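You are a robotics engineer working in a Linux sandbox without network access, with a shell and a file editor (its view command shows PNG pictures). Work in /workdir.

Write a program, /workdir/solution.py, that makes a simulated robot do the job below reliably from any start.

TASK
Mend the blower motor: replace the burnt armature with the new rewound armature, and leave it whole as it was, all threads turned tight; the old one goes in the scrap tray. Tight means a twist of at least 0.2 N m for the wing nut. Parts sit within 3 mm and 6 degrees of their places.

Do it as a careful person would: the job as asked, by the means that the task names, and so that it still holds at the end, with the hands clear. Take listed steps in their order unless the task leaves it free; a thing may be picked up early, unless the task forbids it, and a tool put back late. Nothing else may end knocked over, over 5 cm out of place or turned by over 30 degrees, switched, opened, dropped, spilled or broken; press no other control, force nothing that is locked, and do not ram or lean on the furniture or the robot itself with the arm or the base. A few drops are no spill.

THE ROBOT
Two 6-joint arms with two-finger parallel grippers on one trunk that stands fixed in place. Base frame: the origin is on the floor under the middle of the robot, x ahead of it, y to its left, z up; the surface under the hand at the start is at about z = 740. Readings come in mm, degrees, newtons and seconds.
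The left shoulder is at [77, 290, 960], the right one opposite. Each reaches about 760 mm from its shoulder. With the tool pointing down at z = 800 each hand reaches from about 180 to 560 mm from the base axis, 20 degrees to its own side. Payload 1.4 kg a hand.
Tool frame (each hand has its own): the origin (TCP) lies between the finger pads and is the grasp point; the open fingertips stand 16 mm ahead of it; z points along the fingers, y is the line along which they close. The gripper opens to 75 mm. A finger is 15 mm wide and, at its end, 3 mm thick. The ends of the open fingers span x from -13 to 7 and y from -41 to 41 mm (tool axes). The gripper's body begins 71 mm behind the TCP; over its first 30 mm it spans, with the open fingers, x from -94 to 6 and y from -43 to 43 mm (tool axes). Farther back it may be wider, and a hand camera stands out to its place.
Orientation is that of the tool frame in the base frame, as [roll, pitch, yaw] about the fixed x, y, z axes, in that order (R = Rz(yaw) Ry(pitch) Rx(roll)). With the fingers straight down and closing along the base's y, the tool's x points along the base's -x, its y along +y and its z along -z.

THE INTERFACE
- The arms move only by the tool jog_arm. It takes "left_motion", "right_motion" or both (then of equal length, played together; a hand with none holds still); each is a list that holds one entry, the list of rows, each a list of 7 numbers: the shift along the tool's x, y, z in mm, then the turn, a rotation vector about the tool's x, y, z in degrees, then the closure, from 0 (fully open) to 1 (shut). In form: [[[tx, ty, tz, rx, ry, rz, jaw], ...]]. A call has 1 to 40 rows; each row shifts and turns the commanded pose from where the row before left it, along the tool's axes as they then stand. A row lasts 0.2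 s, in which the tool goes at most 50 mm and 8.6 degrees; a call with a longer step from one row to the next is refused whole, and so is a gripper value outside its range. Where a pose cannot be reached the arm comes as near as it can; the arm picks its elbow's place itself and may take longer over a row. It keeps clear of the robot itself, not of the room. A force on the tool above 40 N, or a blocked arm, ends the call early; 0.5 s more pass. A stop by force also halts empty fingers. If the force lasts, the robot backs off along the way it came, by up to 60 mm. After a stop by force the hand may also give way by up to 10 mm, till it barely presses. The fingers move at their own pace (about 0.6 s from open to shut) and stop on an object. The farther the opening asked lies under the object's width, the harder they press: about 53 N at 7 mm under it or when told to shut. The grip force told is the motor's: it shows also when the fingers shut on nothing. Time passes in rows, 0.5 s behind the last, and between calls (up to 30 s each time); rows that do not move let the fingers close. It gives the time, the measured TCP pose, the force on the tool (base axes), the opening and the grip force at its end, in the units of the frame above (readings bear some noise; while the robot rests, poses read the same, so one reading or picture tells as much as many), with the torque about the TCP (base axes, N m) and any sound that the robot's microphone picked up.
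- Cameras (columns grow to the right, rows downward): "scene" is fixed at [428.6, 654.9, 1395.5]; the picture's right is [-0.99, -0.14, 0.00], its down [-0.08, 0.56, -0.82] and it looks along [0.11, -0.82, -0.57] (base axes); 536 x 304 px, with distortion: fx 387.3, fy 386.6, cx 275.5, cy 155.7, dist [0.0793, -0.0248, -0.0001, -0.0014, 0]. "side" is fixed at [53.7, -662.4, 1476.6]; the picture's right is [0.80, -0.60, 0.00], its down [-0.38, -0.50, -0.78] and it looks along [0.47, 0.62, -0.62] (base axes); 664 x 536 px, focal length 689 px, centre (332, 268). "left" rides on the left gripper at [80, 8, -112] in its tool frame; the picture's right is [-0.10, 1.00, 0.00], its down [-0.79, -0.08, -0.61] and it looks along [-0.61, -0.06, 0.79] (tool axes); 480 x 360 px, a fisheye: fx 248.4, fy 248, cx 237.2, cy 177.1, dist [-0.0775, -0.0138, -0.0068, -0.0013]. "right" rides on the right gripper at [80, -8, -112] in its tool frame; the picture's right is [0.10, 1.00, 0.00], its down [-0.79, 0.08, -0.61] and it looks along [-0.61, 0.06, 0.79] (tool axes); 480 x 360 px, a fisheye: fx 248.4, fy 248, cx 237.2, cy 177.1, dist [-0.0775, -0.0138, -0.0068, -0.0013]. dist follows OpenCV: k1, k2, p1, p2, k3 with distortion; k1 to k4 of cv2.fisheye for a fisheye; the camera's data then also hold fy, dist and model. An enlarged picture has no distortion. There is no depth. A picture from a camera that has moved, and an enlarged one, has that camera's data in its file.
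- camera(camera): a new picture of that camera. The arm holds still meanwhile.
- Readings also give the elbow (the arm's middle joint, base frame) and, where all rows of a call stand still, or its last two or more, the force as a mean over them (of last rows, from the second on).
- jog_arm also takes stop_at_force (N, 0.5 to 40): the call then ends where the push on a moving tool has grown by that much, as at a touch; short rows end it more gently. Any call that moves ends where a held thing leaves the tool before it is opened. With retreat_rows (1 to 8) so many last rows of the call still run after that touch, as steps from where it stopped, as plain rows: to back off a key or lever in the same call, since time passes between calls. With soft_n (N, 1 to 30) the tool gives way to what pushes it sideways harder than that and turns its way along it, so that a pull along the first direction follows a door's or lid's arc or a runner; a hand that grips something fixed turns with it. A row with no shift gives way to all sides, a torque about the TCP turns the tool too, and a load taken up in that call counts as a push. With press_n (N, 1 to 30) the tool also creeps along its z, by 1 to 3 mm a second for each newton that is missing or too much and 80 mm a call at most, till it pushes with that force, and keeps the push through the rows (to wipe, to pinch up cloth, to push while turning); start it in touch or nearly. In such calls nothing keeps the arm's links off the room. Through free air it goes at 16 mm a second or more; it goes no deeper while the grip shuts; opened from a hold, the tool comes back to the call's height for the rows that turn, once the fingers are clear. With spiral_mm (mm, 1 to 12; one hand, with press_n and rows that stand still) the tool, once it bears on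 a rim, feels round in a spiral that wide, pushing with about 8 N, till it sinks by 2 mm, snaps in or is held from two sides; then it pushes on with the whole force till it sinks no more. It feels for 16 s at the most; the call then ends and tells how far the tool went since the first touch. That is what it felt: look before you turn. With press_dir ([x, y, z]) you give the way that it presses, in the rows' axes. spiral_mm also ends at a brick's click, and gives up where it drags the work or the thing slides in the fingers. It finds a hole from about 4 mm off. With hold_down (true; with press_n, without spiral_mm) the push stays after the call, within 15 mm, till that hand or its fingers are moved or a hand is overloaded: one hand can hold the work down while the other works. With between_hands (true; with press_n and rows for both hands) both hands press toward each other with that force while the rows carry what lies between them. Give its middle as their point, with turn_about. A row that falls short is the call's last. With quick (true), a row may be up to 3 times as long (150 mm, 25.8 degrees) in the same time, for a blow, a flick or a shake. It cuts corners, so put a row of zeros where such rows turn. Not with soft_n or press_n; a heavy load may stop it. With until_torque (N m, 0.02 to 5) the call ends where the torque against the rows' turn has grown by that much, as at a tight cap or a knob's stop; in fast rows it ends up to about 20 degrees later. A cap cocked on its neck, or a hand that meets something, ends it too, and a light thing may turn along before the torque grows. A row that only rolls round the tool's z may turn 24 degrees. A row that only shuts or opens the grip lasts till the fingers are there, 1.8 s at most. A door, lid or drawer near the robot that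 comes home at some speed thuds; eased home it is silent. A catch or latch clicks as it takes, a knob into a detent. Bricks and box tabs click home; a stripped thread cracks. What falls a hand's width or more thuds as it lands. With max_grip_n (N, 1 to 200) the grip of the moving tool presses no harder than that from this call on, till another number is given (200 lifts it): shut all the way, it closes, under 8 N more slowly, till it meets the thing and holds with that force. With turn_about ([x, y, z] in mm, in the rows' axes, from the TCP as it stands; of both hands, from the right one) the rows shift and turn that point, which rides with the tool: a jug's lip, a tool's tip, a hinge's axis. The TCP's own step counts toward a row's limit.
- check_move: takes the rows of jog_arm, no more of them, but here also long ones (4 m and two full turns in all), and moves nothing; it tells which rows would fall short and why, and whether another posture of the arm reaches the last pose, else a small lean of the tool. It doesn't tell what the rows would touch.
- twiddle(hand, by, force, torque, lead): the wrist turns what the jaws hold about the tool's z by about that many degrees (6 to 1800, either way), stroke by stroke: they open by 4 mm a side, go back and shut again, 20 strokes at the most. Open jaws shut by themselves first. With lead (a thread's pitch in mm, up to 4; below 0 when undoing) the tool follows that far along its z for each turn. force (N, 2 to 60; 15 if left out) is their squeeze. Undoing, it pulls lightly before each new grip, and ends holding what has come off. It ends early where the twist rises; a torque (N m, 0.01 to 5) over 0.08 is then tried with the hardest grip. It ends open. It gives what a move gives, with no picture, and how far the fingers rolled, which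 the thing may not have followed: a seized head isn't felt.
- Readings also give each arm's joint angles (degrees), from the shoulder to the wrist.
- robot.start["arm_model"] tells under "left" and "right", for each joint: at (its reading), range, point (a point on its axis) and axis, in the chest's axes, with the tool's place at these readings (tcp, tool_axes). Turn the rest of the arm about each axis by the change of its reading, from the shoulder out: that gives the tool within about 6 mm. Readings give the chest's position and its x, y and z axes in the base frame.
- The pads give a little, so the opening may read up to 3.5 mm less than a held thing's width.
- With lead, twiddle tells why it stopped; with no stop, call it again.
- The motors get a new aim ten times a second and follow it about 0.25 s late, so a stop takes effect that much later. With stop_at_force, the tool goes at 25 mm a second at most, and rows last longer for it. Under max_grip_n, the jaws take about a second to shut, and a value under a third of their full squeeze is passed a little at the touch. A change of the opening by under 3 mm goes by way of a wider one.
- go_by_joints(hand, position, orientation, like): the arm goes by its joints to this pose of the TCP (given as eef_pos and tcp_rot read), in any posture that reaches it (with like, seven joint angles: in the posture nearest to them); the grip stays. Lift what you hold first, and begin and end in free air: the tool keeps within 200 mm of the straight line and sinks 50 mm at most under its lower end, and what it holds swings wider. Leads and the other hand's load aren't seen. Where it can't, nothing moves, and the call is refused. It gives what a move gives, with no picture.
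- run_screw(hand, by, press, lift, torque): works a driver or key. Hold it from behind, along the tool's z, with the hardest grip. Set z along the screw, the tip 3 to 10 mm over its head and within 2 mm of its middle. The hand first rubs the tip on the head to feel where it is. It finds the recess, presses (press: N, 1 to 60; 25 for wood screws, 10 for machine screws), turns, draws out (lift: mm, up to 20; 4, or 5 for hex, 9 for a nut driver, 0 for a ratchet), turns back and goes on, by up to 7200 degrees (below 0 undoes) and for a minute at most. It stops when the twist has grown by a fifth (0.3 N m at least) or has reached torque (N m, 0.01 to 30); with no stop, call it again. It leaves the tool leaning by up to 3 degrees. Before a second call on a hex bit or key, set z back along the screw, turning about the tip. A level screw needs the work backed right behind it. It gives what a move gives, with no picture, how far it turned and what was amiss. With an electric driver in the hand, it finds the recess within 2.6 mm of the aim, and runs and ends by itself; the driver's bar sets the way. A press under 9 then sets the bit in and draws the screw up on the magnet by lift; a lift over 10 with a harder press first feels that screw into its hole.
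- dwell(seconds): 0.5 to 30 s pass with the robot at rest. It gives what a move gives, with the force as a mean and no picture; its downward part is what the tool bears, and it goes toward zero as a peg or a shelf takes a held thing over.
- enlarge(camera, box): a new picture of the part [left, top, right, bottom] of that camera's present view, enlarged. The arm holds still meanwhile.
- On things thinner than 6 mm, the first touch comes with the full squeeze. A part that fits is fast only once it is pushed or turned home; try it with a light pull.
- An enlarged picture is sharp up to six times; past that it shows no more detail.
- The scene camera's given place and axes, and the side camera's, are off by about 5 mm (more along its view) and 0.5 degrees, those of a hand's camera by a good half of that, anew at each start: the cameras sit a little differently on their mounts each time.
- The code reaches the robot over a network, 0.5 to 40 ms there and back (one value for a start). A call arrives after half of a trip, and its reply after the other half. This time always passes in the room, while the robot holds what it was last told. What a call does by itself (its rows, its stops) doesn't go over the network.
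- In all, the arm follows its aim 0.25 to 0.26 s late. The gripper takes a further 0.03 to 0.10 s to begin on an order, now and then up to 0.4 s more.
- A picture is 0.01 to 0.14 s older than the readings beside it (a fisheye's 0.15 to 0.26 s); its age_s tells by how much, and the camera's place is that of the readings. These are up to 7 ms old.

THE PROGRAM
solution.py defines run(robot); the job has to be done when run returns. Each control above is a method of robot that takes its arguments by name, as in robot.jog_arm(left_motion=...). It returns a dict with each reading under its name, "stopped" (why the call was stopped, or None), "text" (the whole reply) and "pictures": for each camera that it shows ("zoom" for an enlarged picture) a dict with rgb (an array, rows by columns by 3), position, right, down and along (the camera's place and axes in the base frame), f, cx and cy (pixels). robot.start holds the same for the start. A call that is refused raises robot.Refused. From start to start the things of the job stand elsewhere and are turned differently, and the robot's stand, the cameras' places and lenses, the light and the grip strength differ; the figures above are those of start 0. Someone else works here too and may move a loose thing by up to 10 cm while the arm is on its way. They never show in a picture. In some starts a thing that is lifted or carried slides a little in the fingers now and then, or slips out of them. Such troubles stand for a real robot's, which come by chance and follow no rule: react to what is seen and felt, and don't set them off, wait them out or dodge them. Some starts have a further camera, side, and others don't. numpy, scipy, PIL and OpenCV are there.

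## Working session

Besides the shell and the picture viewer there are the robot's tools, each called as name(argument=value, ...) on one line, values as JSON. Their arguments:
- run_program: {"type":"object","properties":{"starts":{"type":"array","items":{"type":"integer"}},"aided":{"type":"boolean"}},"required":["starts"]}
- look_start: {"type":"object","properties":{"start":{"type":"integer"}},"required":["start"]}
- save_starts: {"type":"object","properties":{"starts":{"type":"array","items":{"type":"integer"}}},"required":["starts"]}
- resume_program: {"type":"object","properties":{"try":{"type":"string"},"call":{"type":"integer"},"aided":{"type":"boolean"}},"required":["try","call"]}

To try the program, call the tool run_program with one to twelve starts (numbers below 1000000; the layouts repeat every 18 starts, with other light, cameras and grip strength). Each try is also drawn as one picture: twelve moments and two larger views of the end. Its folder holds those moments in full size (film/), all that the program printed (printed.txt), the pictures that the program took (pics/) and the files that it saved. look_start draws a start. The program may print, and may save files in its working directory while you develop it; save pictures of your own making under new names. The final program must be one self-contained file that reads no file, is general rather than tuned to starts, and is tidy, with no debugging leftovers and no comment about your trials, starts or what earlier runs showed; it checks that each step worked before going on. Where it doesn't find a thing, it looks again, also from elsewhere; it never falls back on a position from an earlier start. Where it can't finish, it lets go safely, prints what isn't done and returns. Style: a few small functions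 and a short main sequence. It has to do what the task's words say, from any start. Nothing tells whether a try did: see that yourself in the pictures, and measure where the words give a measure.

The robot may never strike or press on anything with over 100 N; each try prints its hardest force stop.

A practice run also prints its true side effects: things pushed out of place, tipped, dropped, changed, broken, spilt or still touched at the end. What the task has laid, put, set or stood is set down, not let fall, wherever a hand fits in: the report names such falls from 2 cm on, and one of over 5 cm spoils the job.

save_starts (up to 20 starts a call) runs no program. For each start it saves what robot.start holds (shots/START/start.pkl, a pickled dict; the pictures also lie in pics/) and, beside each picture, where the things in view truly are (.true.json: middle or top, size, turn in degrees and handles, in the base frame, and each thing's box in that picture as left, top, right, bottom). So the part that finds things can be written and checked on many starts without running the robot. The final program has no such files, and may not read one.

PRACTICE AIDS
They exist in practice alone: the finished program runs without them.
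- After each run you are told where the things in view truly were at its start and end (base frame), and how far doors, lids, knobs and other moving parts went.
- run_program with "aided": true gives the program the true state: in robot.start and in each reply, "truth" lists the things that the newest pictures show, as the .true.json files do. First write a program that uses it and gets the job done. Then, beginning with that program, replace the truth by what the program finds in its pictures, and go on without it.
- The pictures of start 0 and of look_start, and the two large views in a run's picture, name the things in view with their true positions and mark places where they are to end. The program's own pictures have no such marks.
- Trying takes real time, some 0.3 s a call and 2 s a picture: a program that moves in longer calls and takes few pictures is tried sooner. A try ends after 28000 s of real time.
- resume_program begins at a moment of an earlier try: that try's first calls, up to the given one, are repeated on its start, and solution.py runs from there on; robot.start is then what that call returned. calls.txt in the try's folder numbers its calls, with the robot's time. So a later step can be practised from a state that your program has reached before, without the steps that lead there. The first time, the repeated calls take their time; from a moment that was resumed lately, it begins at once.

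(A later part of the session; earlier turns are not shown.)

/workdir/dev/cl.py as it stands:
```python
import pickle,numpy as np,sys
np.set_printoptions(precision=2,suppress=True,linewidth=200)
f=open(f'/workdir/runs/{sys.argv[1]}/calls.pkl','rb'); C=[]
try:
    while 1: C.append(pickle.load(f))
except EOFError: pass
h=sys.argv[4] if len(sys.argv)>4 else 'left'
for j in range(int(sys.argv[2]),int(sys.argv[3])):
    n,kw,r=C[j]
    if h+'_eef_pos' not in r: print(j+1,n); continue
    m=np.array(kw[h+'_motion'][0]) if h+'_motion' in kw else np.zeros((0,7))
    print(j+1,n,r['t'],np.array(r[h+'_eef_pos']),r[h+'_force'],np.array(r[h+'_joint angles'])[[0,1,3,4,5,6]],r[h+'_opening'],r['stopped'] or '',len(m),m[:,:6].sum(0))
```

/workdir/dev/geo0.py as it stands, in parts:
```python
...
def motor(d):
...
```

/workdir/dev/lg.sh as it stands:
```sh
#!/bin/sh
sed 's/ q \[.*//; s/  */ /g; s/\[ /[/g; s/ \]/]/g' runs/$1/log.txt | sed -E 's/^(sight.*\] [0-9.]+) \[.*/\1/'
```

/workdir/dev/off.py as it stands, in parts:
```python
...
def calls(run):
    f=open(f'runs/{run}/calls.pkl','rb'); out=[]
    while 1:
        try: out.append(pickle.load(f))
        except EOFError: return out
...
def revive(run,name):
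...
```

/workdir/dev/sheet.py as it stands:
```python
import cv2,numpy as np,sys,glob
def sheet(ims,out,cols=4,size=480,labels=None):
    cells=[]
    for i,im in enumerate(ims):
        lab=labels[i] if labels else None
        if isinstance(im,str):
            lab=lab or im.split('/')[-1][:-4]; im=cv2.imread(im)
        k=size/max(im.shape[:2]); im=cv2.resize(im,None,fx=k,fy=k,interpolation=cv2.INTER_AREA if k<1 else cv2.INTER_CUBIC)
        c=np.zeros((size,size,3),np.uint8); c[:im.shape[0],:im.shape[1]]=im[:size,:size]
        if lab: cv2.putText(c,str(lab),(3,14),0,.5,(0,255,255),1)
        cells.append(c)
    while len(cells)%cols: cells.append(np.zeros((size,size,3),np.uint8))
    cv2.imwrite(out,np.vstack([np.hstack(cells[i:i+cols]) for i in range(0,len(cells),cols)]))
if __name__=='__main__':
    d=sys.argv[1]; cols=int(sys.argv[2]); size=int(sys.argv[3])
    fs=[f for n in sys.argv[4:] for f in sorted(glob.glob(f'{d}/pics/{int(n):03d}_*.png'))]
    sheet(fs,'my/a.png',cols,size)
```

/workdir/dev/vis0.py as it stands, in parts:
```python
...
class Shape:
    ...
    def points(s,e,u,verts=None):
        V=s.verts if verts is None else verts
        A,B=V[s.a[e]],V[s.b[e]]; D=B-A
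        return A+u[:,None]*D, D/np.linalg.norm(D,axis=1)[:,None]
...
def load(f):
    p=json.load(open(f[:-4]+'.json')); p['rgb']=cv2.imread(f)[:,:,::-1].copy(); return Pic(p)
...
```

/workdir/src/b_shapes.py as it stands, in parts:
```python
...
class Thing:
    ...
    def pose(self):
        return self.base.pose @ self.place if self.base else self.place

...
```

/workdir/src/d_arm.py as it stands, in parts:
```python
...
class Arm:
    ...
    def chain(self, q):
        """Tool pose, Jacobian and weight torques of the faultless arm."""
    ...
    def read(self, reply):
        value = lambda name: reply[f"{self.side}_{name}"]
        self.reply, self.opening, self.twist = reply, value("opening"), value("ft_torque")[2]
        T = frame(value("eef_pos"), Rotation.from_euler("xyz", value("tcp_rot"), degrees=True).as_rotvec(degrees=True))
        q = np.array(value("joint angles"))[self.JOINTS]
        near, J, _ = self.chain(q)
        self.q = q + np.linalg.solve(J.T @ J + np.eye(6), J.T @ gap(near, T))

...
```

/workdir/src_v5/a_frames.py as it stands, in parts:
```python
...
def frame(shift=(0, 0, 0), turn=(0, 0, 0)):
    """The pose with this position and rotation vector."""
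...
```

run_program(starts=[0,1,3,5,7,8,10,11], aided=true)

```text
start 0: the program ran to its end; ended at 936 s after 610 calls; force stops 0; side effects: bl old on the floor; bl old was dropped, not set down; picture: runs/053_start0/film.png
truly, at the start (base frame, mm): rewound armature middle [634.0, 115.0, 796.0], turned 174.0 degrees; brush bridge middle [497.0, 70.0, 831.0], turned -90.0 degrees; wing nut middle [497.0, 116.0, 848.0], turned -90.0 degrees; wing nut middle [497.0, 24.0, 848.0], turned -90.0 degrees; burnt armature middle [497.0, 70.0, 806.0], turned -90.0 degrees; scrap top [515.0, -350.0, 744.0], turned -90.0 degrees
truly, at the end (base frame, mm): rewound armature middle [634.0, 115.0, 796.0], turned 174.0 degrees; brush bridge middle [301.0, -48.0, 756.0], turned 79.0 degrees; wing nut middle [360.0, 182.0, 749.0], turned -75.0 degrees; wing nut middle [356.0, 112.0, 749.0], turned -76.0 degrees; burnt armature middle [1015.0, 331.0, 23.0], turned -176.0 degrees; scrap top [515.0, -350.0, 744.0], turned -90.0 degrees; scrap tray middle [515.0, -350.0, 755.0], turned -90.0 degrees
Trouble: the burnt armature slipped out.
Trouble: no way to set the burnt armature aside.
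Trouble: no way to set the burnt armature aside.
Trouble: no way to set the burnt armature aside.
Trouble: no way to set the burnt armature aside.
Trouble: no way to set the burnt armature aside.
Trouble: no way to set the burnt armature aside.
Trouble: no way to set the burnt armature aside.
Trouble: no way to set the burnt armature aside.
Trouble: no way to set the burnt armature aside.
Trouble: no way to set the burnt armature aside.
Trouble: no way to set the burnt armature aside.
Not done: put the burnt armature in the scrap tray; put in the new armature; put the bridge back; tighten the first wing nut; tighten the second wing nut.

start 1: the program ran to its end; ended at 1322 s after 763 calls; force stops 0; side effects: none; picture: runs/053_start1/film.png
truly, at the start (base frame, mm): rewound armature middle [447.0, 308.0, 796.0], turned -38.0 degrees; brush bridge middle [547.0, 220.0, 831.0], turned -90.0 degrees; wing nut middle [547.0, 266.0, 848.0], turned -90.0 degrees; wing nut middle [547.0, 174.0, 848.0], turned -90.0 degrees; burnt armature middle [547.0, 220.0, 806.0], turned -90.0 degrees; scrap top [565.0, -200.0, 744.0], turned -90.0 degrees; scrap tray middle [565.0, -200.0, 755.0], turned -90.0 degrees
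truly, at the end (base frame, mm): rewound armature middle [547.0, 220.0, 806.0], turned -34.0 degrees; brush bridge middle [546.0, 220.0, 831.0], turned -90.0 degrees; wing nut middle [547.0, 266.0, 848.0], turned -127.0 degrees; wing nut middle [547.0, 174.0, 848.0], turned -125.0 degrees; burnt armature middle [560.0, -188.0, 767.0], turned 121.0 degrees; scrap top [565.0, -200.0, 744.0], turned -90.0 degrees; scrap tray middle [565.0, -200.0, 755.0], turned -90.0 degrees
Trouble: the left arm cannot follow a path.
Trouble: the burnt armature slipped out.
The motor is mended.

start 3: the program ran to its end; ended at 762 s after 472 calls; force stops 0; side effects: bl old was dropped, not set down; picture: runs/053_start3/film.png
truly, at the start (base frame, mm): rewound armature middle [549.0, 120.0, 796.0], turned 142.0 degrees; brush bridge middle [447.0, 170.0, 831.0], turned -90.0 degrees; wing nut middle [447.0, 216.0, 848.0], turned -90.0 degrees; wing nut middle [447.0, 124.0, 848.0], turned -90.0 degrees; burnt armature middle [447.0, 170.0, 806.0], turned -90.0 degrees; scrap top [465.0, -250.0, 744.0], turned -90.0 degrees; scrap tray middle [465.0, -250.0, 755.0], turned -90.0 degrees
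truly, at the end (base frame, mm): rewound armature middle [493.0, 131.0, 778.0], turned 112.0 degrees; brush bridge middle [330.0, 43.0, 756.0], turned -16.0 degrees; wing nut middle [393.0, 311.0, 749.0], turned -77.0 degrees; wing nut middle [336.0, 302.0, 749.0], turned -77.0 degrees; burnt armature middle [495.0, -306.0, 773.0], turned 180.0 degrees; scrap top [466.0, -252.0, 744.0], turned -90.0 degrees; scrap tray middle [466.0, -252.0, 755.0], turned -90.0 degrees
Trouble: the burnt armature slipped out.
Trouble: the new armature slipped out.
Trouble: the new armature slipped out.
Trouble: no way to set the new armature aside.
Trouble: no way to set the new armature aside.
Trouble: no way to set the new armature aside.
Trouble: no way to set the new armature aside.
Trouble: no way to set the new armature aside.
Trouble: no way to set the new armature aside.
Trouble: no way to set the new armature aside.
Trouble: no way to set the new armature aside.
Trouble: no way to set the new armature aside.
Trouble: no way to set the new armature aside.
Not done: put in the new armature; put the bridge back; tighten the first wing nut; tighten the second wing nut.

start 5: the program ran to its end; ended at 658 s after 386 calls; force stops 0; side effects: bl old was dropped, not set down; picture: runs/053_start5/film.png
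truly, at the start (base frame, mm): rewound armature middle [528.0, 308.0, 796.0], turned -10.0 degrees; brush bridge middle [497.0, 170.0, 831.0], turned -90.0 degrees; wing nut middle [497.0, 216.0, 848.0], turned -90.0 degrees; wing nut middle [497.0, 124.0, 848.0], turned -90.0 degrees; burnt armature middle [497.0, 170.0, 806.0], turned -90.0 degrees; scrap top [515.0, -250.0, 744.0], turned -90.0 degrees; scrap tray middle [515.0, -250.0, 755.0], turned -90.0 degrees; leaflet middle [721.0, 201.0, 873.0], turned -104.0 degrees
truly, at the end (base frame, mm): rewound armature middle [528.0, 308.0, 796.0], turned -10.0 degrees; brush bridge middle [346.0, 311.0, 756.0], turned -166.0 degrees; wing nut middle [358.0, 144.0, 749.0], turned -77.0 degrees; wing nut middle [359.0, 211.0, 749.0], turned -76.0 degrees; burnt armature middle [668.0, -83.0, 763.0], turned -129.0 degrees; scrap top [515.0, -250.0, 744.0], turned -90.0 degrees; scrap tray middle [515.0, -250.0, 755.0], turned -90.0 degrees
Trouble: the burnt armature slipped out.
Trouble: no way to set the burnt armature aside.
Trouble: no way to set the burnt armature aside.
Trouble: no way to set the burnt armature aside.
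Trouble: no way to set the burnt armature aside.
Trouble: no way to set the burnt armature aside.
Trouble: no way to set the burnt armature aside.
Trouble: no way to set the burnt armature aside.
Trouble: no way to set the burnt armature aside.
Trouble: no way to set the burnt armature aside.
Trouble: no way to set the burnt armature aside.
Trouble: no way to set the burnt armature aside.
Not done: put the burnt armature in the scrap tray; put in the new armature; put the bridge back; tighten the first wing nut; tighten the second wing nut.

start 7: the program ran to its end; ended at 775 s after 466 calls; force stops 0; side effects: none; picture: runs/053_start7/film.png
truly, at the start (base frame, mm): rewound armature middle [552.0, -124.0, 796.0], turned 157.0 degrees; brush bridge middle [497.0, 120.0, 831.0], turned -90.0 degrees; wing nut middle [497.0, 166.0, 848.0], turned -90.0 degrees; wing nut middle [497.0, 74.0, 848.0], turned -90.0 degrees; burnt armature middle [497.0, 120.0, 806.0], turned -90.0 degrees; scrap top [515.0, -300.0, 744.0], turned -90.0 degrees; scrap tray middle [515.0, -300.0, 755.0], turned -90.0 degrees
truly, at the end (base frame, mm): rewound armature middle [584.0, -71.0, 763.0], turned -104.0 degrees; brush bridge middle [384.0, 257.0, 756.0], turned -16.0 degrees; wing nut middle [364.0, 89.0, 749.0], turned -76.0 degrees; wing nut middle [362.0, 159.0, 749.0], turned -77.0 degrees; burnt armature middle [544.0, -327.0, 770.0], turned -152.0 degrees; scrap top [515.0, -300.0, 744.0], turned -90.0 degrees; scrap tray middle [515.0, -300.0, 755.0], turned -90.0 degrees
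Trouble: the burnt armature slipped out.
Trouble: the new armature slipped out.
Trouble: the new armature slipped out.
Trouble: no way to set the new armature aside.
Trouble: no way to set the new armature aside.
Trouble: no way to set the new armature aside.
Trouble: no way to set the new armature aside.
Trouble: no way to set the new armature aside.
Trouble: no way to set the new armature aside.
Trouble: no way to set the new armature aside.
Trouble: no way to set the new armature aside.
Trouble: no way to set the new armature aside.
Trouble: no way to set the new armature aside.
Not done: put in the new armature; put the bridge back; tighten the first wing nut; tighten the second wing nut.

start 8: the program ran to its end; ended at 1343 s after 701 calls; force stops 0; side effects: none; picture: runs/053_start8/film.png
truly, at the start (base frame, mm): rewound armature middle [619.0, 113.0, 796.0], turned -133.0 degrees; brush bridge middle [497.0, 270.0, 831.0], turned -90.0 degrees; wing nut middle [497.0, 316.0, 848.0], turned -90.0 degrees; wing nut middle [497.0, 224.0, 848.0], turned -90.0 degrees; burnt armature middle [497.0, 270.0, 806.0], turned -90.0 degrees; scrap top [515.0, -150.0, 744.0], turned -90.0 degrees; scrap tray middle [515.0, -150.0, 755.0], turned -90.0 degrees
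truly, at the end (base frame, mm): rewound armature middle [497.0, 270.0, 806.0], turned -136.0 degrees; brush bridge middle [498.0, 270.0, 831.0], turned -90.0 degrees; wing nut middle [497.0, 316.0, 848.0], turned -127.0 degrees; wing nut middle [497.0, 224.0, 848.0], turned -121.0 degrees; burnt armature middle [527.0, -130.0, 770.0], turned 138.0 degrees; scrap top [515.0, -150.0, 744.0], turned -90.0 degrees; scrap tray middle [515.0, -150.0, 755.0], turned -90.0 degrees
Trouble: the brush bridge slipped out.
Trouble: the burnt armature slipped out.
Trouble: the brush bridge slipped out.
Trouble: the brush bridge slipped out.
The motor is mended.

start 10: the program ran to its end; ended at 1485 s after 759 calls; force stops 0; side effects: none; picture: runs/053_start10/film.png
truly, at the start (base frame, mm): rewound armature middle [425.0, 126.0, 796.0], turned -35.0 degrees; brush bridge middle [497.0, 220.0, 831.0], turned -90.0 degrees; wing nut middle [497.0, 266.0, 848.0], turned -90.0 degrees; wing nut middle [497.0, 174.0, 848.0], turned -90.0 degrees; burnt armature middle [497.0, 220.0, 806.0], turned -90.0 degrees; scrap top [515.0, -200.0, 744.0], turned -90.0 degrees; scrap tray middle [515.0, -200.0, 755.0], turned -90.0 degrees
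truly, at the end (base frame, mm): rewound armature middle [497.0, 220.0, 806.0], turned -38.0 degrees; brush bridge middle [332.0, 179.0, 756.0], turned 125.0 degrees; wing nut middle [354.0, 329.0, 749.0], turned -74.0 degrees; wing nut middle [357.0, 258.0, 749.0], turned -75.0 degrees; burnt armature middle [534.0, -184.0, 767.0], turned -20.0 degrees; scrap top [515.0, -200.0, 744.0], turned -90.0 degrees; scrap tray middle [515.0, -200.0, 755.0], turned -90.0 degrees
Trouble: the brush bridge slipped out.
Trouble: the left arm stopped in row 34 (left hand): the arm was blocked; the commanded pose is now the measured one.
Trouble: missed the brush bridge.
Trouble: missed the brush bridge.
Trouble: the brush bridge is not where it was.
Trouble: the brush bridge slipped out.
Trouble: the brush bridge is not where it was.
Trouble: the brush bridge slipped out.
Trouble: the brush bridge slipped out.
Trouble: missed the brush bridge.
Trouble: missed the brush bridge.
Trouble: missed the brush bridge.
Trouble: missed the brush bridge.
Trouble: missed the brush bridge.
Not done: put the bridge back; tighten the first wing nut; tighten the second wing nut.

start 11: the program ran to its end; ended at 1214 s after 642 calls; force stops 0; side effects: none; picture: runs/053_start11/film.png
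truly, at the start (base frame, mm): rewound armature middle [582.0, 69.0, 796.0], turned 36.0 degrees; brush bridge middle [447.0, 270.0, 831.0], turned -90.0 degrees; wing nut middle [447.0, 316.0, 848.0], turned -90.0 degrees; wing nut middle [447.0, 224.0, 848.0], turned -90.0 degrees; burnt armature middle [447.0, 270.0, 806.0], turned -90.0 degrees; scrap top [465.0, -150.0, 744.0], turned -90.0 degrees; scrap tray middle [465.0, -150.0, 755.0], turned -90.0 degrees
truly, at the end (base frame, mm): rewound armature middle [447.0, 270.0, 806.0], turned -67.0 degrees; brush bridge middle [447.0, 269.0, 831.0], turned -90.0 degrees; wing nut middle [447.0, 316.0, 848.0], turned -120.0 degrees; wing nut middle [447.0, 224.0, 848.0], turned -133.0 degrees; burnt armature middle [471.0, -135.0, 767.0], turned -16.0 degrees; scrap top [465.0, -150.0, 744.0], turned -90.0 degrees; scrap tray middle [465.0, -150.0, 755.0], turned -90.0 degrees
Trouble: the new armature slipped out.
The motor is mended.
```

```bash
cd /workdir && for n in 0 3 5 7 10; do echo "== $n"; sh dev/lg.sh 053_start$n | grep "INJECT\|^found .*arm\|^found brush\|TROUBLE\|STOPPED\|turns" | sed 's/stopped in row/row/; s/: the held thing.*measured one//; s/ F \[.*//' | awk '/INJECT/{p=1} p' | awk '!s[substr($0,12)]++' | cut -c1-170 | head -22; done
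```

```text
== 0
INJECT burnt armature 3 of 31 from [503.76 62.49 1011.87]
TROUBLE 395 the burnt armature slipped out
 turns [(19, 0.45), (15, 0.38), (0, 0.32), (13, 0.32), (1, 0.27)] in view True -5
 turns [(3, 0.41), (21, 0.39), (6, 0.39), (5, 0.38), (2, 0.38)] in view True -25
 turns [(6, 0.71), (5, 0.71), (17, 0.56), (4, 0.53), (11, 0.45)] in view True -10
 turns [(0, 0.97), (11, 0.96), (49, 0.76), (48, 0.76), (54, 0.76)] in view False 40
 turns [(11, 0.97), (0, 0.4), (20, 0.39), (44, 0.37), (32, 0.23)] in view False 40
 turns [(16, 0.5), (7, 0.48), (9, 0.38), (4, 0.35), (8, 0.34)] in view True -16
 turns [(4, 0.5), (16, 0.39), (20, 0.39), (19, 0.33), (14, 0.31)] in view False -2
 turns [(16, 0.6), (6, 0.55), (17, 0.49), (1, 0.46), (4, 0.45)] in view True -5
 turns [(0, 0.94), (1, 0.94), (10, 0.92), (11, 0.91), (9, 0.83)] in view True 40
found brush bridge [311.23 -52.86 755.82] [0. -0. 1.] -11.0
 turns [(10, 0.52), (19, 0.42), (13, 0.39), (18, 0.39), (6, 0.38)] in view True -18
 turns [(5, 0.67), (6, 0.6), (18, 0.57), (17, 0.51), (19, 0.48)] in view True -12
 turns [(14, 0.39), (10, 0.34), (13, 0.33), (17, 0.33), (16, 0.32)] in view True -25
 turns [(1, 0.37), (13, 0.31), (12, 0.31), (24, 0.27), (23, 0.27)] in view False -4
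 turns [(3, 0.73), (15, 0.62), (14, 0.59), (7, 0.56), (0, 0.49)] in view False -15
 turns [(5, 0.45), (23, 0.41), (11, 0.39), (14, 0.35), (19, 0.34)] in view True -25
 turns [(0, 0.77), (5, 0.66), (17, 0.63), (11, 0.58), (23, 0.55)] in view False -8
 turns [(0, 0.77), (3, 0.64), (22, 0.64), (4, 0.57), (15, 0.57)] in view False -8
 turns [(22, 0.35), (13, 0.34), (14, 0.33), (1, 0.33), (21, 0.3)] in view True -4
 turns [(19, 0.53), (1, 0.53), (11, 0.33), (4, 0.32), (10, 0.28)] in view False -18
== 3
INJECT burnt armature 3 of 12 from [492.08 -272.7 932.87]
TROUBLE 275 the burnt armature slipped out
 turns [(1, 0.8), (18, 0.69), (2, 0.65), (19, 0.64), (14, 0.49)] in view True -2
found burnt armature [498.66 -298.73 774.25] [0.06 -0.99 0.13] 4.0
INJECT new armature 1 of 11 from [545.92 130.59 859.96]
TROUBLE 325 the new armature slipped out
 turns [(0, 0.78), (10, 0.47), (16, 0.47), (17, 0.46), (22, 0.46)] in view False 34
 turns [(0, 0.79), (18, 0.55), (5, 0.51), (17, 0.5), (6, 0.46)] in view True 33
found new armature [549.13 134.35 795.46] [-0. -0. 1.] -2.0
INJECT new armature 7 of 10 from [545.85 133.2 862.15]
 turns [(10, 0.64), (23, 0.61), (22, 0.57), (9, 0.55), (7, 0.55)] in view True -2
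found new armature [511.76 144.69 737.4] [-0.97 0.18 0.14] -100.0
TROUBLE 389 no way to set the new armature aside
== 5
INJECT burnt armature 12 of 29 from [505.94 175.97 979.87]
TROUBLE 269 the burnt armature slipped out
 turns [(3, 0.63), (14, 0.63), (2, 0.62), (4, 0.62), (15, 0.62)] in view True 40
found burnt armature [682.92 -77.79 760.76] [0.79 -0.61 -0.03] 52.0
TROUBLE 283 no way to set the burnt armature aside
== 7
INJECT brush bridge 8 of 14 from [368.27 261.5 893.05]
INJECT burnt armature 12 of 16 from [517.64 -336.68 997.6]
TROUBLE 272 the burnt armature slipped out
 turns [(3, 0.83), (1, 0.81), (2, 0.78), (14, 0.6), (0, 0.57)] in view True -2
found burnt armature [536.85 -324.3 772.76] [0.54 -0.84 0.06] 33.0
INJECT new armature 3 of 19 from [536.91 -122.15 971.95]
TROUBLE 312 the new armature slipped out
 turns [(6, 0.74), (18, 0.7), (19, 0.53), (12, 0.48), (17, 0.46)] in view False 25
 turns [(16, 0.38), (0, 0.36), (17, 0.35), (13, 0.29), (3, 0.26)] in view True -4
 turns [(6, 0.66), (18, 0.66), (7, 0.65), (22, 0.53), (9, 0.52)] in view False 40
 turns [(13, 0.35), (14, 0.33), (4, 0.3), (22, 0.3), (21, 0.29)] in view True -4
 turns [(3, 0.44), (2, 0.42), (14, 0.39), (15, 0.39), (13, 0.32)] in view True -4
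 turns [(7, 0.72), (6, 0.68), (18, 0.57), (1, 0.49), (12, 0.45)] in view True 25
found new armature [574.31 -33.89 761.37] [0.3 0.95 -0.02] 163.0
INJECT new armature 4 of 11 from [563.43 -55.48 780.98]
 turns [(9, 0.78), (11, 0.77), (10, 0.76), (21, 0.61), (22, 0.59)] in view True 11
found new armature [577.89 -65.1 762.93] [-0.98 0.22 0.01] -103.0
TROUBLE 383 no way to set the new armature aside
== 10
INJECT brush bridge 7 of 16 from [411.6 381.38 931.65]
TROUBLE 242 the brush bridge slipped out
 turns [(49, 0.87), (48, 0.87), (55, 0.86), (54, 0.85), (9, 0.68)] in view True 27
found brush bridge [433.1 342.97 755.79] [-0.01 -0.01 -1.] 116.0
#284 543s STOPPED row 34 (left hand): the arm was blocked; the commanded pose is now the measured one at [494.71 -160.63 953.66]
TROUBLE 284 the left arm row 34 (left hand): the arm was blocked; the commanded pose is now the measured one
 turns [(18, 0.77), (7, 0.75), (5, 0.75), (6, 0.73), (1, 0.61)] in view True -2
found burnt armature [511.48 -213.03 753.75] [0.38 0.92 -0.07] 157.0
 turns [(29, 0.81), (17, 0.7), (47, 0.58), (28, 0.57), (23, 0.52)] in view False 40
 turns [(30, 0.87), (28, 0.86), (41, 0.86), (29, 0.86), (24, 0.53)] in view True 40
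found brush bridge [323.73 144.78 755.03] [0.51 0.86 0.] -51.0
TROUBLE 442 missed the brush bridge
TROUBLE 483 the brush bridge is not where it was
 turns [(15, 0.84), (16, 0.82), (27, 0.63), (33, 0.52), (25, 0.51)] in view True 39
found brush bridge [322.68 133.3 753.3] [0.88 0.23 0.41] -164.0
INJECT brush bridge 7 of 13 from [340.19 138.66 786.45]
 turns [(28, 0.68), (27, 0.68), (39, 0.58), (33, 0.54), (57, 0.49)] in view True 38
found brush bridge [327.12 134.99 755.04] [0.97 0.24 0.] -87.0
 turns [(27, 0.86), (28, 0.86), (40, 0.85), (57, 0.48), (16, 0.46)] in view True 31
found brush bridge [382.43 77.48 755.01] [0.96 0.28 0.] -166.0
INJECT brush bridge 7 of 12 from [372.03 48.26 785.11]
 turns [(16, 0.9), (1, 0.61), (33, 0.6), (15, 0.49), (39, 0.46)] in view False 40
```

```bash
cd /workdir && sh dev/lg.sh 053_start10 | cut -c1-200 | grep -v "^sight \(motor\|rest\|scrap\|wing\)" > /tmp/l.txt; grep -B6 -A1 "TROUBLE 284" /tmp/l.txt; echo ...; grep -B10 "TROUBLE 442" /tmp/l.txt; echo ...; grep -A16 "TROUBLE 442" /tmp/l.txt | tail -13; echo ...; tail -42 /tmp/l.txt | head -24; python3 dev/cl.py 053_start10 281 285 left 2>&1 | cut -c1-250 | head -12
```

```text
#278 528s lifted at [472.74 209.36 920.31] [4.1 -0.68 0.9 0.03 -0.66 0.04] F [2.5, -0.7, -4.0] M [0.0, 0.0, -0.03] o 7.4 59.9
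refine burnt armature [-0.32 -0.6 0.1 -0.28 -1.07 -0.19] 0.62 place [61.98 -0.41 83.78 0.21 -140.92 -0.31]
lower burnt armature tool z [0.26 -0.57 -0.78] y [-0.54 0.58 -0.61] axis [0.3 0.81 0.5]
travel left [494.39 -173.13 828.79] level [1014. 975.] spare 1.0 [17.33 19.86]
 !! 283 jog_arm ['stopped in row 34 (left hand): the arm was blocked; the commanded pose is now the measured one']
#284 543s STOPPED stopped in row 34 (left hand): the arm was blocked; the commanded pose is now the measured one at [494.71 -160.63 953.66] F [-1.5, -0.5, -3.4] M [0.18, -0.1, 0.04] o 7.4 60.0
TROUBLE 284 the left arm stopped in row 34 (left hand): the arm was blocked; the commanded pose is now the measured one
DUMP trouble284.pkl 284
...
 !! 435 jog_arm ['the left forearm leant on something, up to 8 N']
 !! 436 jog_arm ['the left forearm leant on something, up to 7 N']
 !! 437 jog_arm ['the left forearm leant on something, up to 9 N']
 !! 438 jog_arm ['the left forearm leant on something, up to 8 N']
 !! 439 jog_arm ['the left forearm leant on something, up to 10 N']
 !! 440 jog_arm ['the left forearm leant on something, up to 9 N']
 !! 441 jog_arm ['the left forearm leant on something, up to 10 N']
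#441 825s at grip at [344.29 170.31 768.42] [9.33 6.84 4.03 -0.34 -1.58 1.54] F [2.7, 1.8, 0.1] M [0.0, -0.04, -0.05] o 35.6 0.0
 !! 442 jog_arm ['the left forearm leant on something, up to 7 N']
#442 826s shut at [344.61 172.18 768.95] [9.65 8.71 4.56 -0.31 -1.66 1.6] F [0.3, -0.1, 0.5] M [0.02, -0.05, 0.01] o 0.0 45.7
TROUBLE 442 missed the brush bridge
...
plan brush bridge None
plan brush bridge None
plan brush bridge None
plan brush bridge None
plan brush bridge None
plan brush bridge None
plan brush bridge None
plan brush bridge None
plan brush bridge ('left', np.float64(23.4), 'lean', 60, 21)
travel left [346.89 182.23 803.32] level [891. 891.] spare 2.0 [40. 7.4]
sight brush bridge [0.72 0.94 1.39 -0.34 0.12 0.08] 0.8
sight brush bridge [-0.99 -1.21 -0.41 -0.1 0.09 -0.19] 0.69
 !! 461 jog_arm ['the left forearm leant on something, up to 9 N']
...
travel left [380. 90. 990.] level [891. 891.] spare 2.0 [5.18 40.]
plan brush bridge None
plan brush bridge None
plan brush bridge None
plan brush bridge None
plan brush bridge None
plan brush bridge None
plan brush bridge None
plan brush bridge None
plan brush bridge None
plan brush bridge None
plan brush bridge None
plan brush bridge None
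plan brush bridge None
plan brush bridge None
plan brush bridge None
plan brush bridge None
plan brush bridge None
plan brush bridge None
plan brush bridge None
plan brush bridge None
plan brush bridge None
plan brush bridge None
plan brush bridge ('left', np.float64(27.5), 'lean', 145, 16.5)
282 jog_arm 533.9 [ 498.3  214.8 1027.3] [-1.5, 0.2, -4.2] [ 14.1   7.3  95.7  31.6 101.5  12.1] 7.4  12 [-71.97  -3.36 -56.51   0.05  -0.32  -0.09]
283 jog_arm 541.8 [ 519.7 -164.1  975.2] [1.2, -1.3, -3.4] [38.6 55.9 41.  37.1 78.4 82.2] 7.4 stopped in row 34 (left hand): the arm was blocked; the commanded pose is now the measured one 34 [ 161.16 -294.48  163.04   34.36   29.57  -57.63]
284 dwell 543.3 [ 519.9 -163.8  975. ] [-1.5, -0.5, -3.4] [38.6 55.8 41.1 37.1 78.4 82.2] 7.4  0 [0. 0. 0. 0. 0. 0.]
285 jog_arm 548.9 [411.1  82.  984.2] [0.0, 0.0, -5.5] [31.4 27.1 69.2 69.6 96.8 31.7] 7.4  25 [  -0.3   232.27 -135.21  -40.47   -1.23   43.4 ]
```

```bash
cd /workdir && export PYTHONPATH=$PYTHONPATH:dev && ls runs/053_start10/film; grep -l "leant" runs/*/log.txt; grep -l "was blocked" runs/*/log.txt; python3 - <<'E'
exec(open('dev/off.py').read())
c=calls('053_start10')
for i in (282,440):
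    r=c[i][2]; print(r['text'][:900]); print('---')
print(pickle.load(open('runs/053_start10/start0.pkl','rb'))['arm_model']['left'])
E
```

```text
00_0s.png
01_49s.png
02_84s.png
03_146s.png
04_232s.png
05_322s.png
06_501s.png
07_676s.png
08_835s.png
09_1030s.png
10_1212s.png
11_1485s.png
runs/053_start10/log.txt
runs/035_start46/log.txt
runs/038_start48/log.txt
runs/038_start64/log.txt
runs/053_start10/log.txt
t: 541.8
left_eef_pos: [519.7, -164.1, 975.2]
left_tcp_rot: [-133.0, -2.3, -142.4]
left_force: [1.2, -1.3, -3.4]
left_ft_torque: [0.13, -0.06, 0.03]
left_opening: 7.4
left_grasp_force: 60.3
left_joint angles: [38.6, 55.9, 0.0, 41.0, 37.1, 78.4, 82.2]
left_elbow: [246.1, 151.1, 1108.0]
right_eef_pos: [284.3, -296.9, 1019.7]
right_tcp_rot: [177.5, 12.8, 178.7]
right_force: [-0.4, -0.2, -0.5]
right_ft_torque: [-0.02, -0.01, 0.01]
right_opening: 75.1
right_grasp_force: 0.0
right_joint angles: [-1.1, -11.8, 0.0, 105.2, 73.8, 87.5, 0.2]
right_elbow: [26.1, -298.9, 1217.9]
left joints allow a turn about the tool's z of: [20.0, -30.0]
chest position: [-0.2, 0.1, 960.1]
chest axes: [[1.0, 0.0, -0.0001], [0.0, 1.0, 0.0], [0.0001, 0.0, 1.0]]
stops so far: 1
stopped in row 34 (left hand): the arm was blocked; the commanded pose is now the measured one
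---
t: 825.2
left_eef_pos: [364.3, 173.3, 764.4]
left_tcp_rot: [-172.6, -25.9, -122.6]
left_force: [2.7, 1.8, 0.1]
left_ft_torque: [0.0, -0.04, -0.05]
left_opening: 35.6
left_grasp_force: 0.0
left_joint angles: [3.5, 40.8, 0.0, 112.8, 32.8, 63.8, 61.1]
left_elbow: [251.9, 288.0, 1160.0]
right_eef_pos: [301.0, -296.7, 1021.9]
right_tcp_rot: [178.4, 12.6, 177.5]
right_force: [-0.1, 0.2, 0.1]
right_ft_torque: [-0.02, -0.01, 0.03]
right_opening: 75.1
right_grasp_force: 0.0
right_joint angles: [-0.4, -8.1, 0.0, 101.7, 73.8, 88.8, 2.1]
right_elbow: [43.1, -300.0, 1220.9]
left joints allow a turn about the tool's z of: [190.0, -50.0]
the left forearm leant on something, up to 10 N
chest position: [-0.3, 0.2, 960.1]
chest axes: [[1.0, 0.0, 0.0001], [0.0, 1.0, -0.0001], [-0.0001, 0.0001, 1.0]]
stops so far: 1
---
{'at': [-3.9, 7.87, 0.0, 89.79, 82.62, 90.24, -4.48], 'range': [[-148.0, 173.0], [-88.0, 118.0], [0.0, 0.0], [2.0, 175.0], [-88.0, 88.0], [2.0, 178.0], [-118.0, 118.0]], 'point': [[60.0, 300.0, -40.9], [80.0, 301.3, 0.0], [80.0, 301.3, 0.0], [116.0, 303.8, 261.5], [366.2, 320.9, 288.3], [405.3, 323.6, 214.2], [365.7, 321.0, 179.0]], 'axis': [[0.0, 0.0, -1.0], [-0.0681, 0.9977, 0.0], [0.0, 0.0, 0.0], [-0.0681, 0.9977, 0.0], [-0.0681, 0.9977, 0.0], [0.9977, 0.0681, -0.0048], [0.0051, -0.0038, 1.0]], 'slides': [False, False, False, False, False, False, False], 'tcp': [321.0, 321.9, 48.3], 'tool_axes': [[-0.9999, 0.01, 0.0051], [0.01, 0.9999, 0.0038], [-0.0051, 0.0038, -1.0]]}
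```

View /workdir/runs/053_start10/film.png

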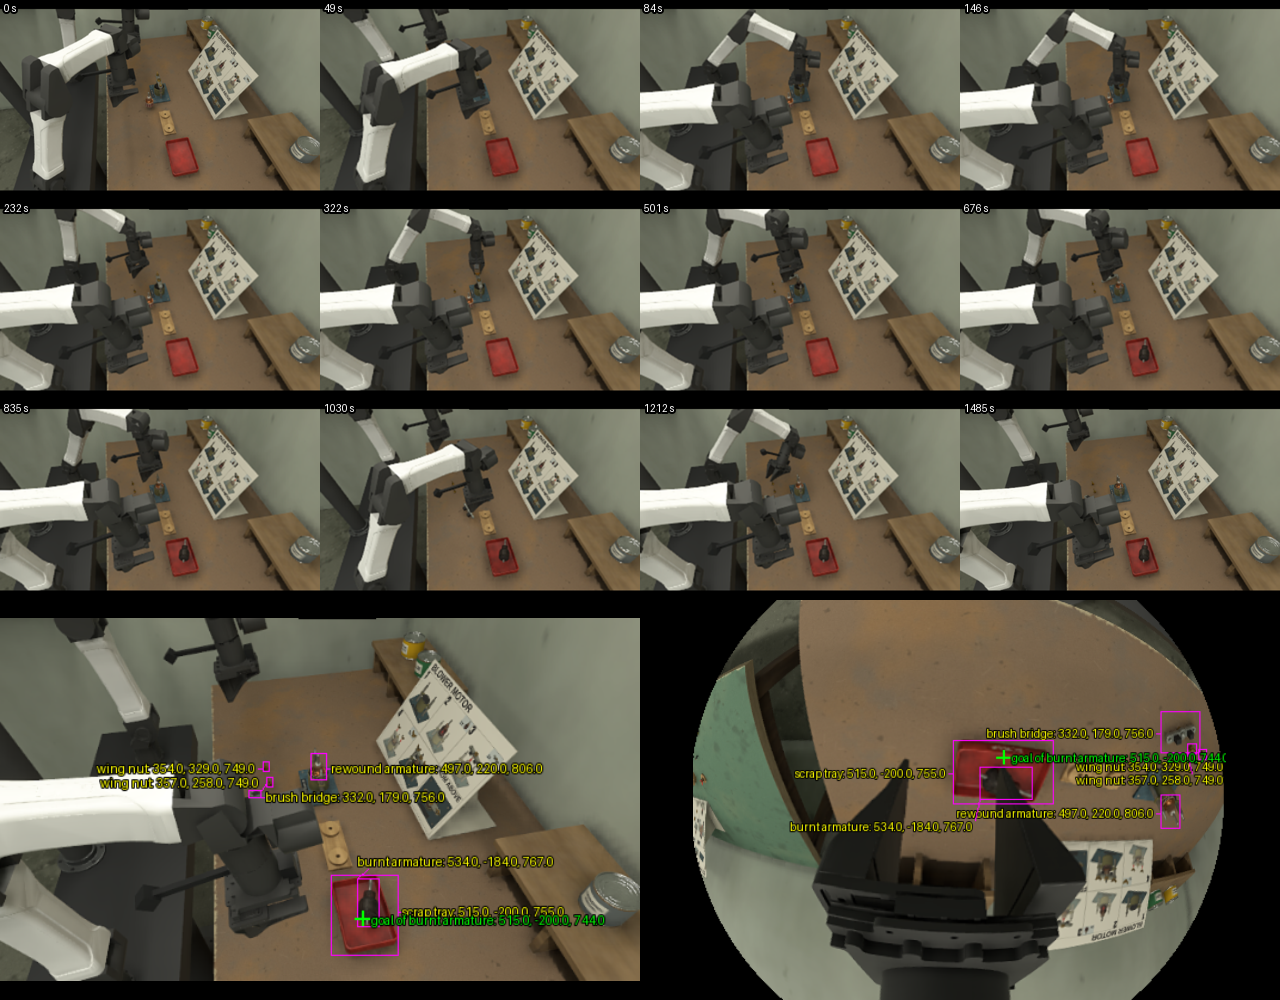

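```bash
cd /workdir && export PYTHONPATH=$PYTHONPATH:dev && python3 - <<'E'
exec(open('dev/off.py').read())
def joints(a,q):
    turns=frame(turn=(q-a.zero)[...,None]*a.axes); turns[...,:3,3]=a.points-(turns[...,:3,:3]@a.points[...,None])[...,0]
    for j in range(1,6): turns[j]=turns[j-1]@turns[j]
    return (turns[:,:3,:3]@a.points[...,None])[...,0]+turns[:,:3,3],(turns[:,:3,:3]@a.axes[...,None])[...,0]
import re
b=revive('053_start10','trouble442'); a=b.arms[0]; C=calls('053_start10')
print('motor',b.motor.pose[:3,3],'nuts',[n.pose[:3,3] for n in b.nuts])
seen=set()
for i,c in enumerate(C):
    if 'leant' in c[2]['text'] and not seen&{i-1,i-2,i-3} or i==282:
        a.read(c[2]); P,A=joints(a,a.q); off=a.pose[:3,3]-a.chain(a.q)[0][:3,3]
        print(i,a.q.round(),'tcp',a.pose[:3,3].round(),'elbow',(P[2]+off).round(),'j4',(P[3]+off).round(),'j5',(P[4]+off).round(),A[4],'j6',(P[5]+off).round(),re.findall(r'the \w+ \w+ leant.*',c[2]['text']))
    if 'leant' in c[2]['text']: seen.add(i)
ims=[cv2.imread(f'runs/053_start10/film/{n}.png') for n in ('08_835s','10_1212s','09_1030s')]; print(ims[0].shape)
sheet([ims[0],ims[1],ims[2]],'my/a.png',3,620)
E
```

```text
motor [471.06 210.45 740.67] nuts [array([331.71, 250.73, 740.48]), array([329.  , 321.89, 740.38])]
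282 [39. 56. 41. 37. 78. 82.] tcp [ 496. -157.  949.] elbow [ 222.  159. 1082.] j4 [ 418.    2. 1112.] j5 [ 481.  -48. 1089.] [ 0.54 -0.43  0.72] j6 [ 475.  -52. 1037.] []
431 [  3.  40. 112.  36.  65.  60.] tcp [338. 175. 773.] elbow [ 231.  287. 1166.] j4 [396. 278. 976.] j5 [424. 276. 897.] [ 0.99 -0.05 -0.15] j6 [380. 264. 871.] ['the left forearm leant on something, up to 6 N']
460 [  4.  41. 112.  33.  64.  61.] tcp [344. 168. 769.] elbow [ 232.  284. 1164.] j4 [395. 272. 972.] j5 [426. 270. 894.] [ 0.99 -0.07 -0.11] j6 [383. 258. 867.] ['the left forearm leant on something, up to 9 N']
642 [  2.  45. 104.  51.  70.  33.] tcp [313. 208. 784.] elbow [ 248.  289. 1159.] j4 [426. 282. 980.] j5 [438. 282. 897.] [ 0.94 -0.03 -0.34] j6 [389. 272. 880.] ['the left forearm leant on something, up to 9 N']
668 [  2.  45. 104.  51.  70.  33.] tcp [312. 206. 786.] elbow [ 248.  289. 1159.] j4 [426. 282. 981.] j5 [437. 281. 898.] [ 0.94 -0.04 -0.35] j6 [388. 271. 881.] ['the left forearm leant on something, up to 10 N']
694 [  2.  45. 104.  52.  70.  33.] tcp [312. 206. 786.] elbow [ 248.  288. 1159.] j4 [427. 281. 981.] j5 [438. 281. 898.] [ 0.94 -0.04 -0.34] j6 [389. 271. 881.] ['the left forearm leant on something, up to 10 N']
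720 [  2.  45. 104.  52.  70.  33.] tcp [311. 207. 786.] elbow [ 249.  289. 1159.] j4 [427. 282. 981.] j5 [438. 282. 898.] [ 0.94 -0.04 -0.35] j6 [389. 271. 880.] ['the left forearm leant on something, up to 13 N']
746 [  2.  45. 104.  52.  70.  33.] tcp [311. 207. 787.] elbow [ 248.  289. 1160.] j4 [426. 282. 982.] j5 [437. 282. 899.] [ 0.93 -0.04 -0.35] j6 [388. 271. 882.] ['the left forearm leant on something, up to 14 N']
(400, 640, 3)
```

View /workdir/my/a.png

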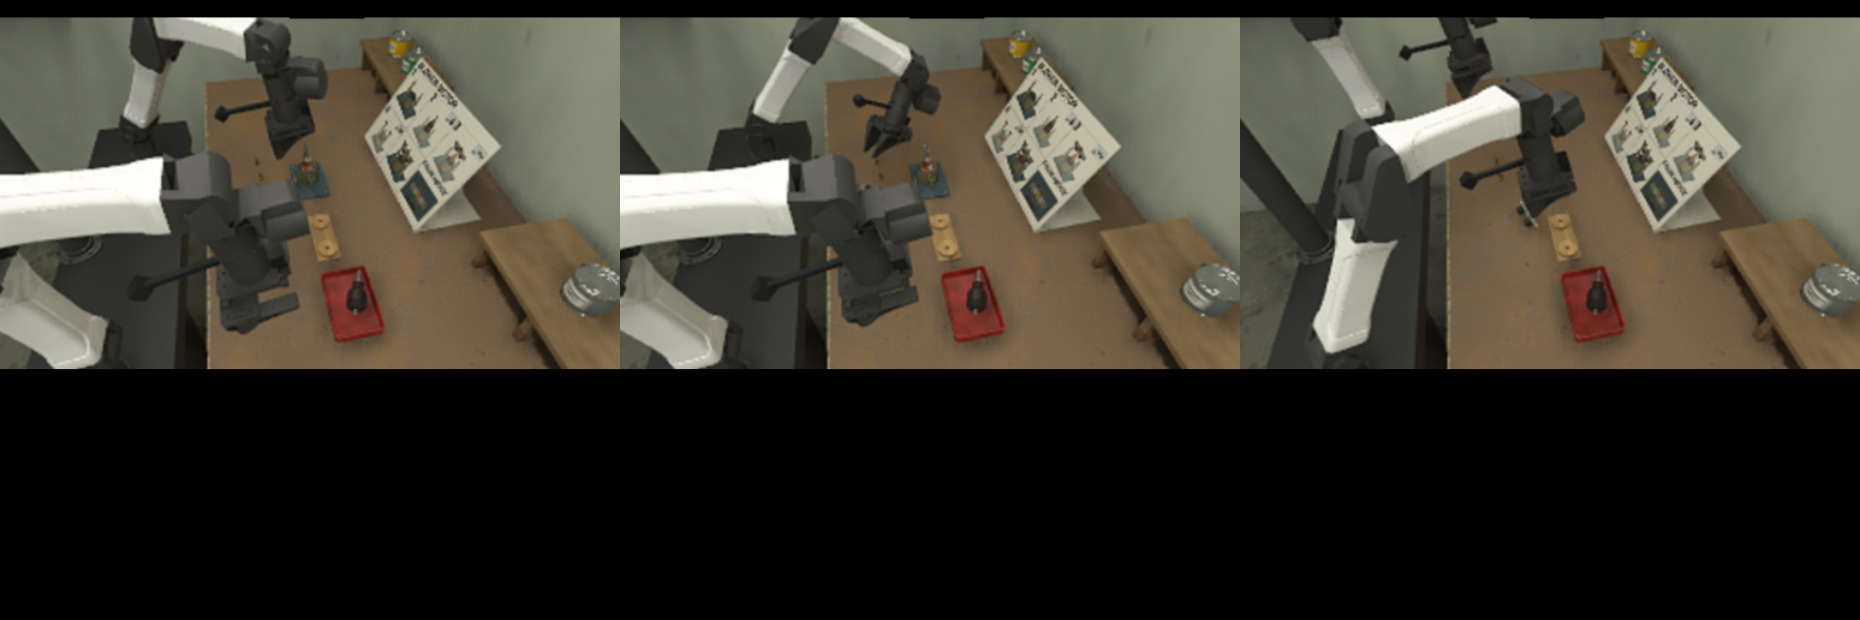

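```bash
cd /workdir && export PYTHONPATH=$PYTHONPATH:dev && grep -B5 "^found burnt" runs/053_start0/log.txt | cut -c1-170; python3 - <<'E'
from sheet import sheet
import glob
f=[sorted(glob.glob(f'runs/053_start{n}/v*_spot.jpg'))[-1] for n in (0,3,5,7)]
f+=[sorted(glob.glob(f'runs/053_start{n}/v*_wide*.jpg'))[-1] for n in (0,3,5,7)]
sheet(f,'my/a.png',4,440)
E
```

```text
  turns [(22, 0.3), (16, 0.28), (19, 0.27), (10, 0.26), (4, 0.25)] in view True -2
  turns [(22, 0.5), (18, 0.46), (6, 0.42), (0, 0.41), (3, 0.38)] in view True -17
  turns [(18, 0.64), (6, 0.55), (17, 0.5), (16, 0.49), (11, 0.48)] in view True -7
sight burnt armature [ 0.98  2.46 -2.93  0.99 -1.38  0.02] 0.63 [105.23  80.84  18.52   3.01   3.01  20.01]
sight burnt armature [-2.46 -0.7   1.51 -0.14 -0.31 -0.01] 0.61 [5.66 5.34 6.09 2.01 2.08 0.89]
found burnt armature [663.26 126.65 767.22] [ 0.67  0.7  -0.25] 136.0
```

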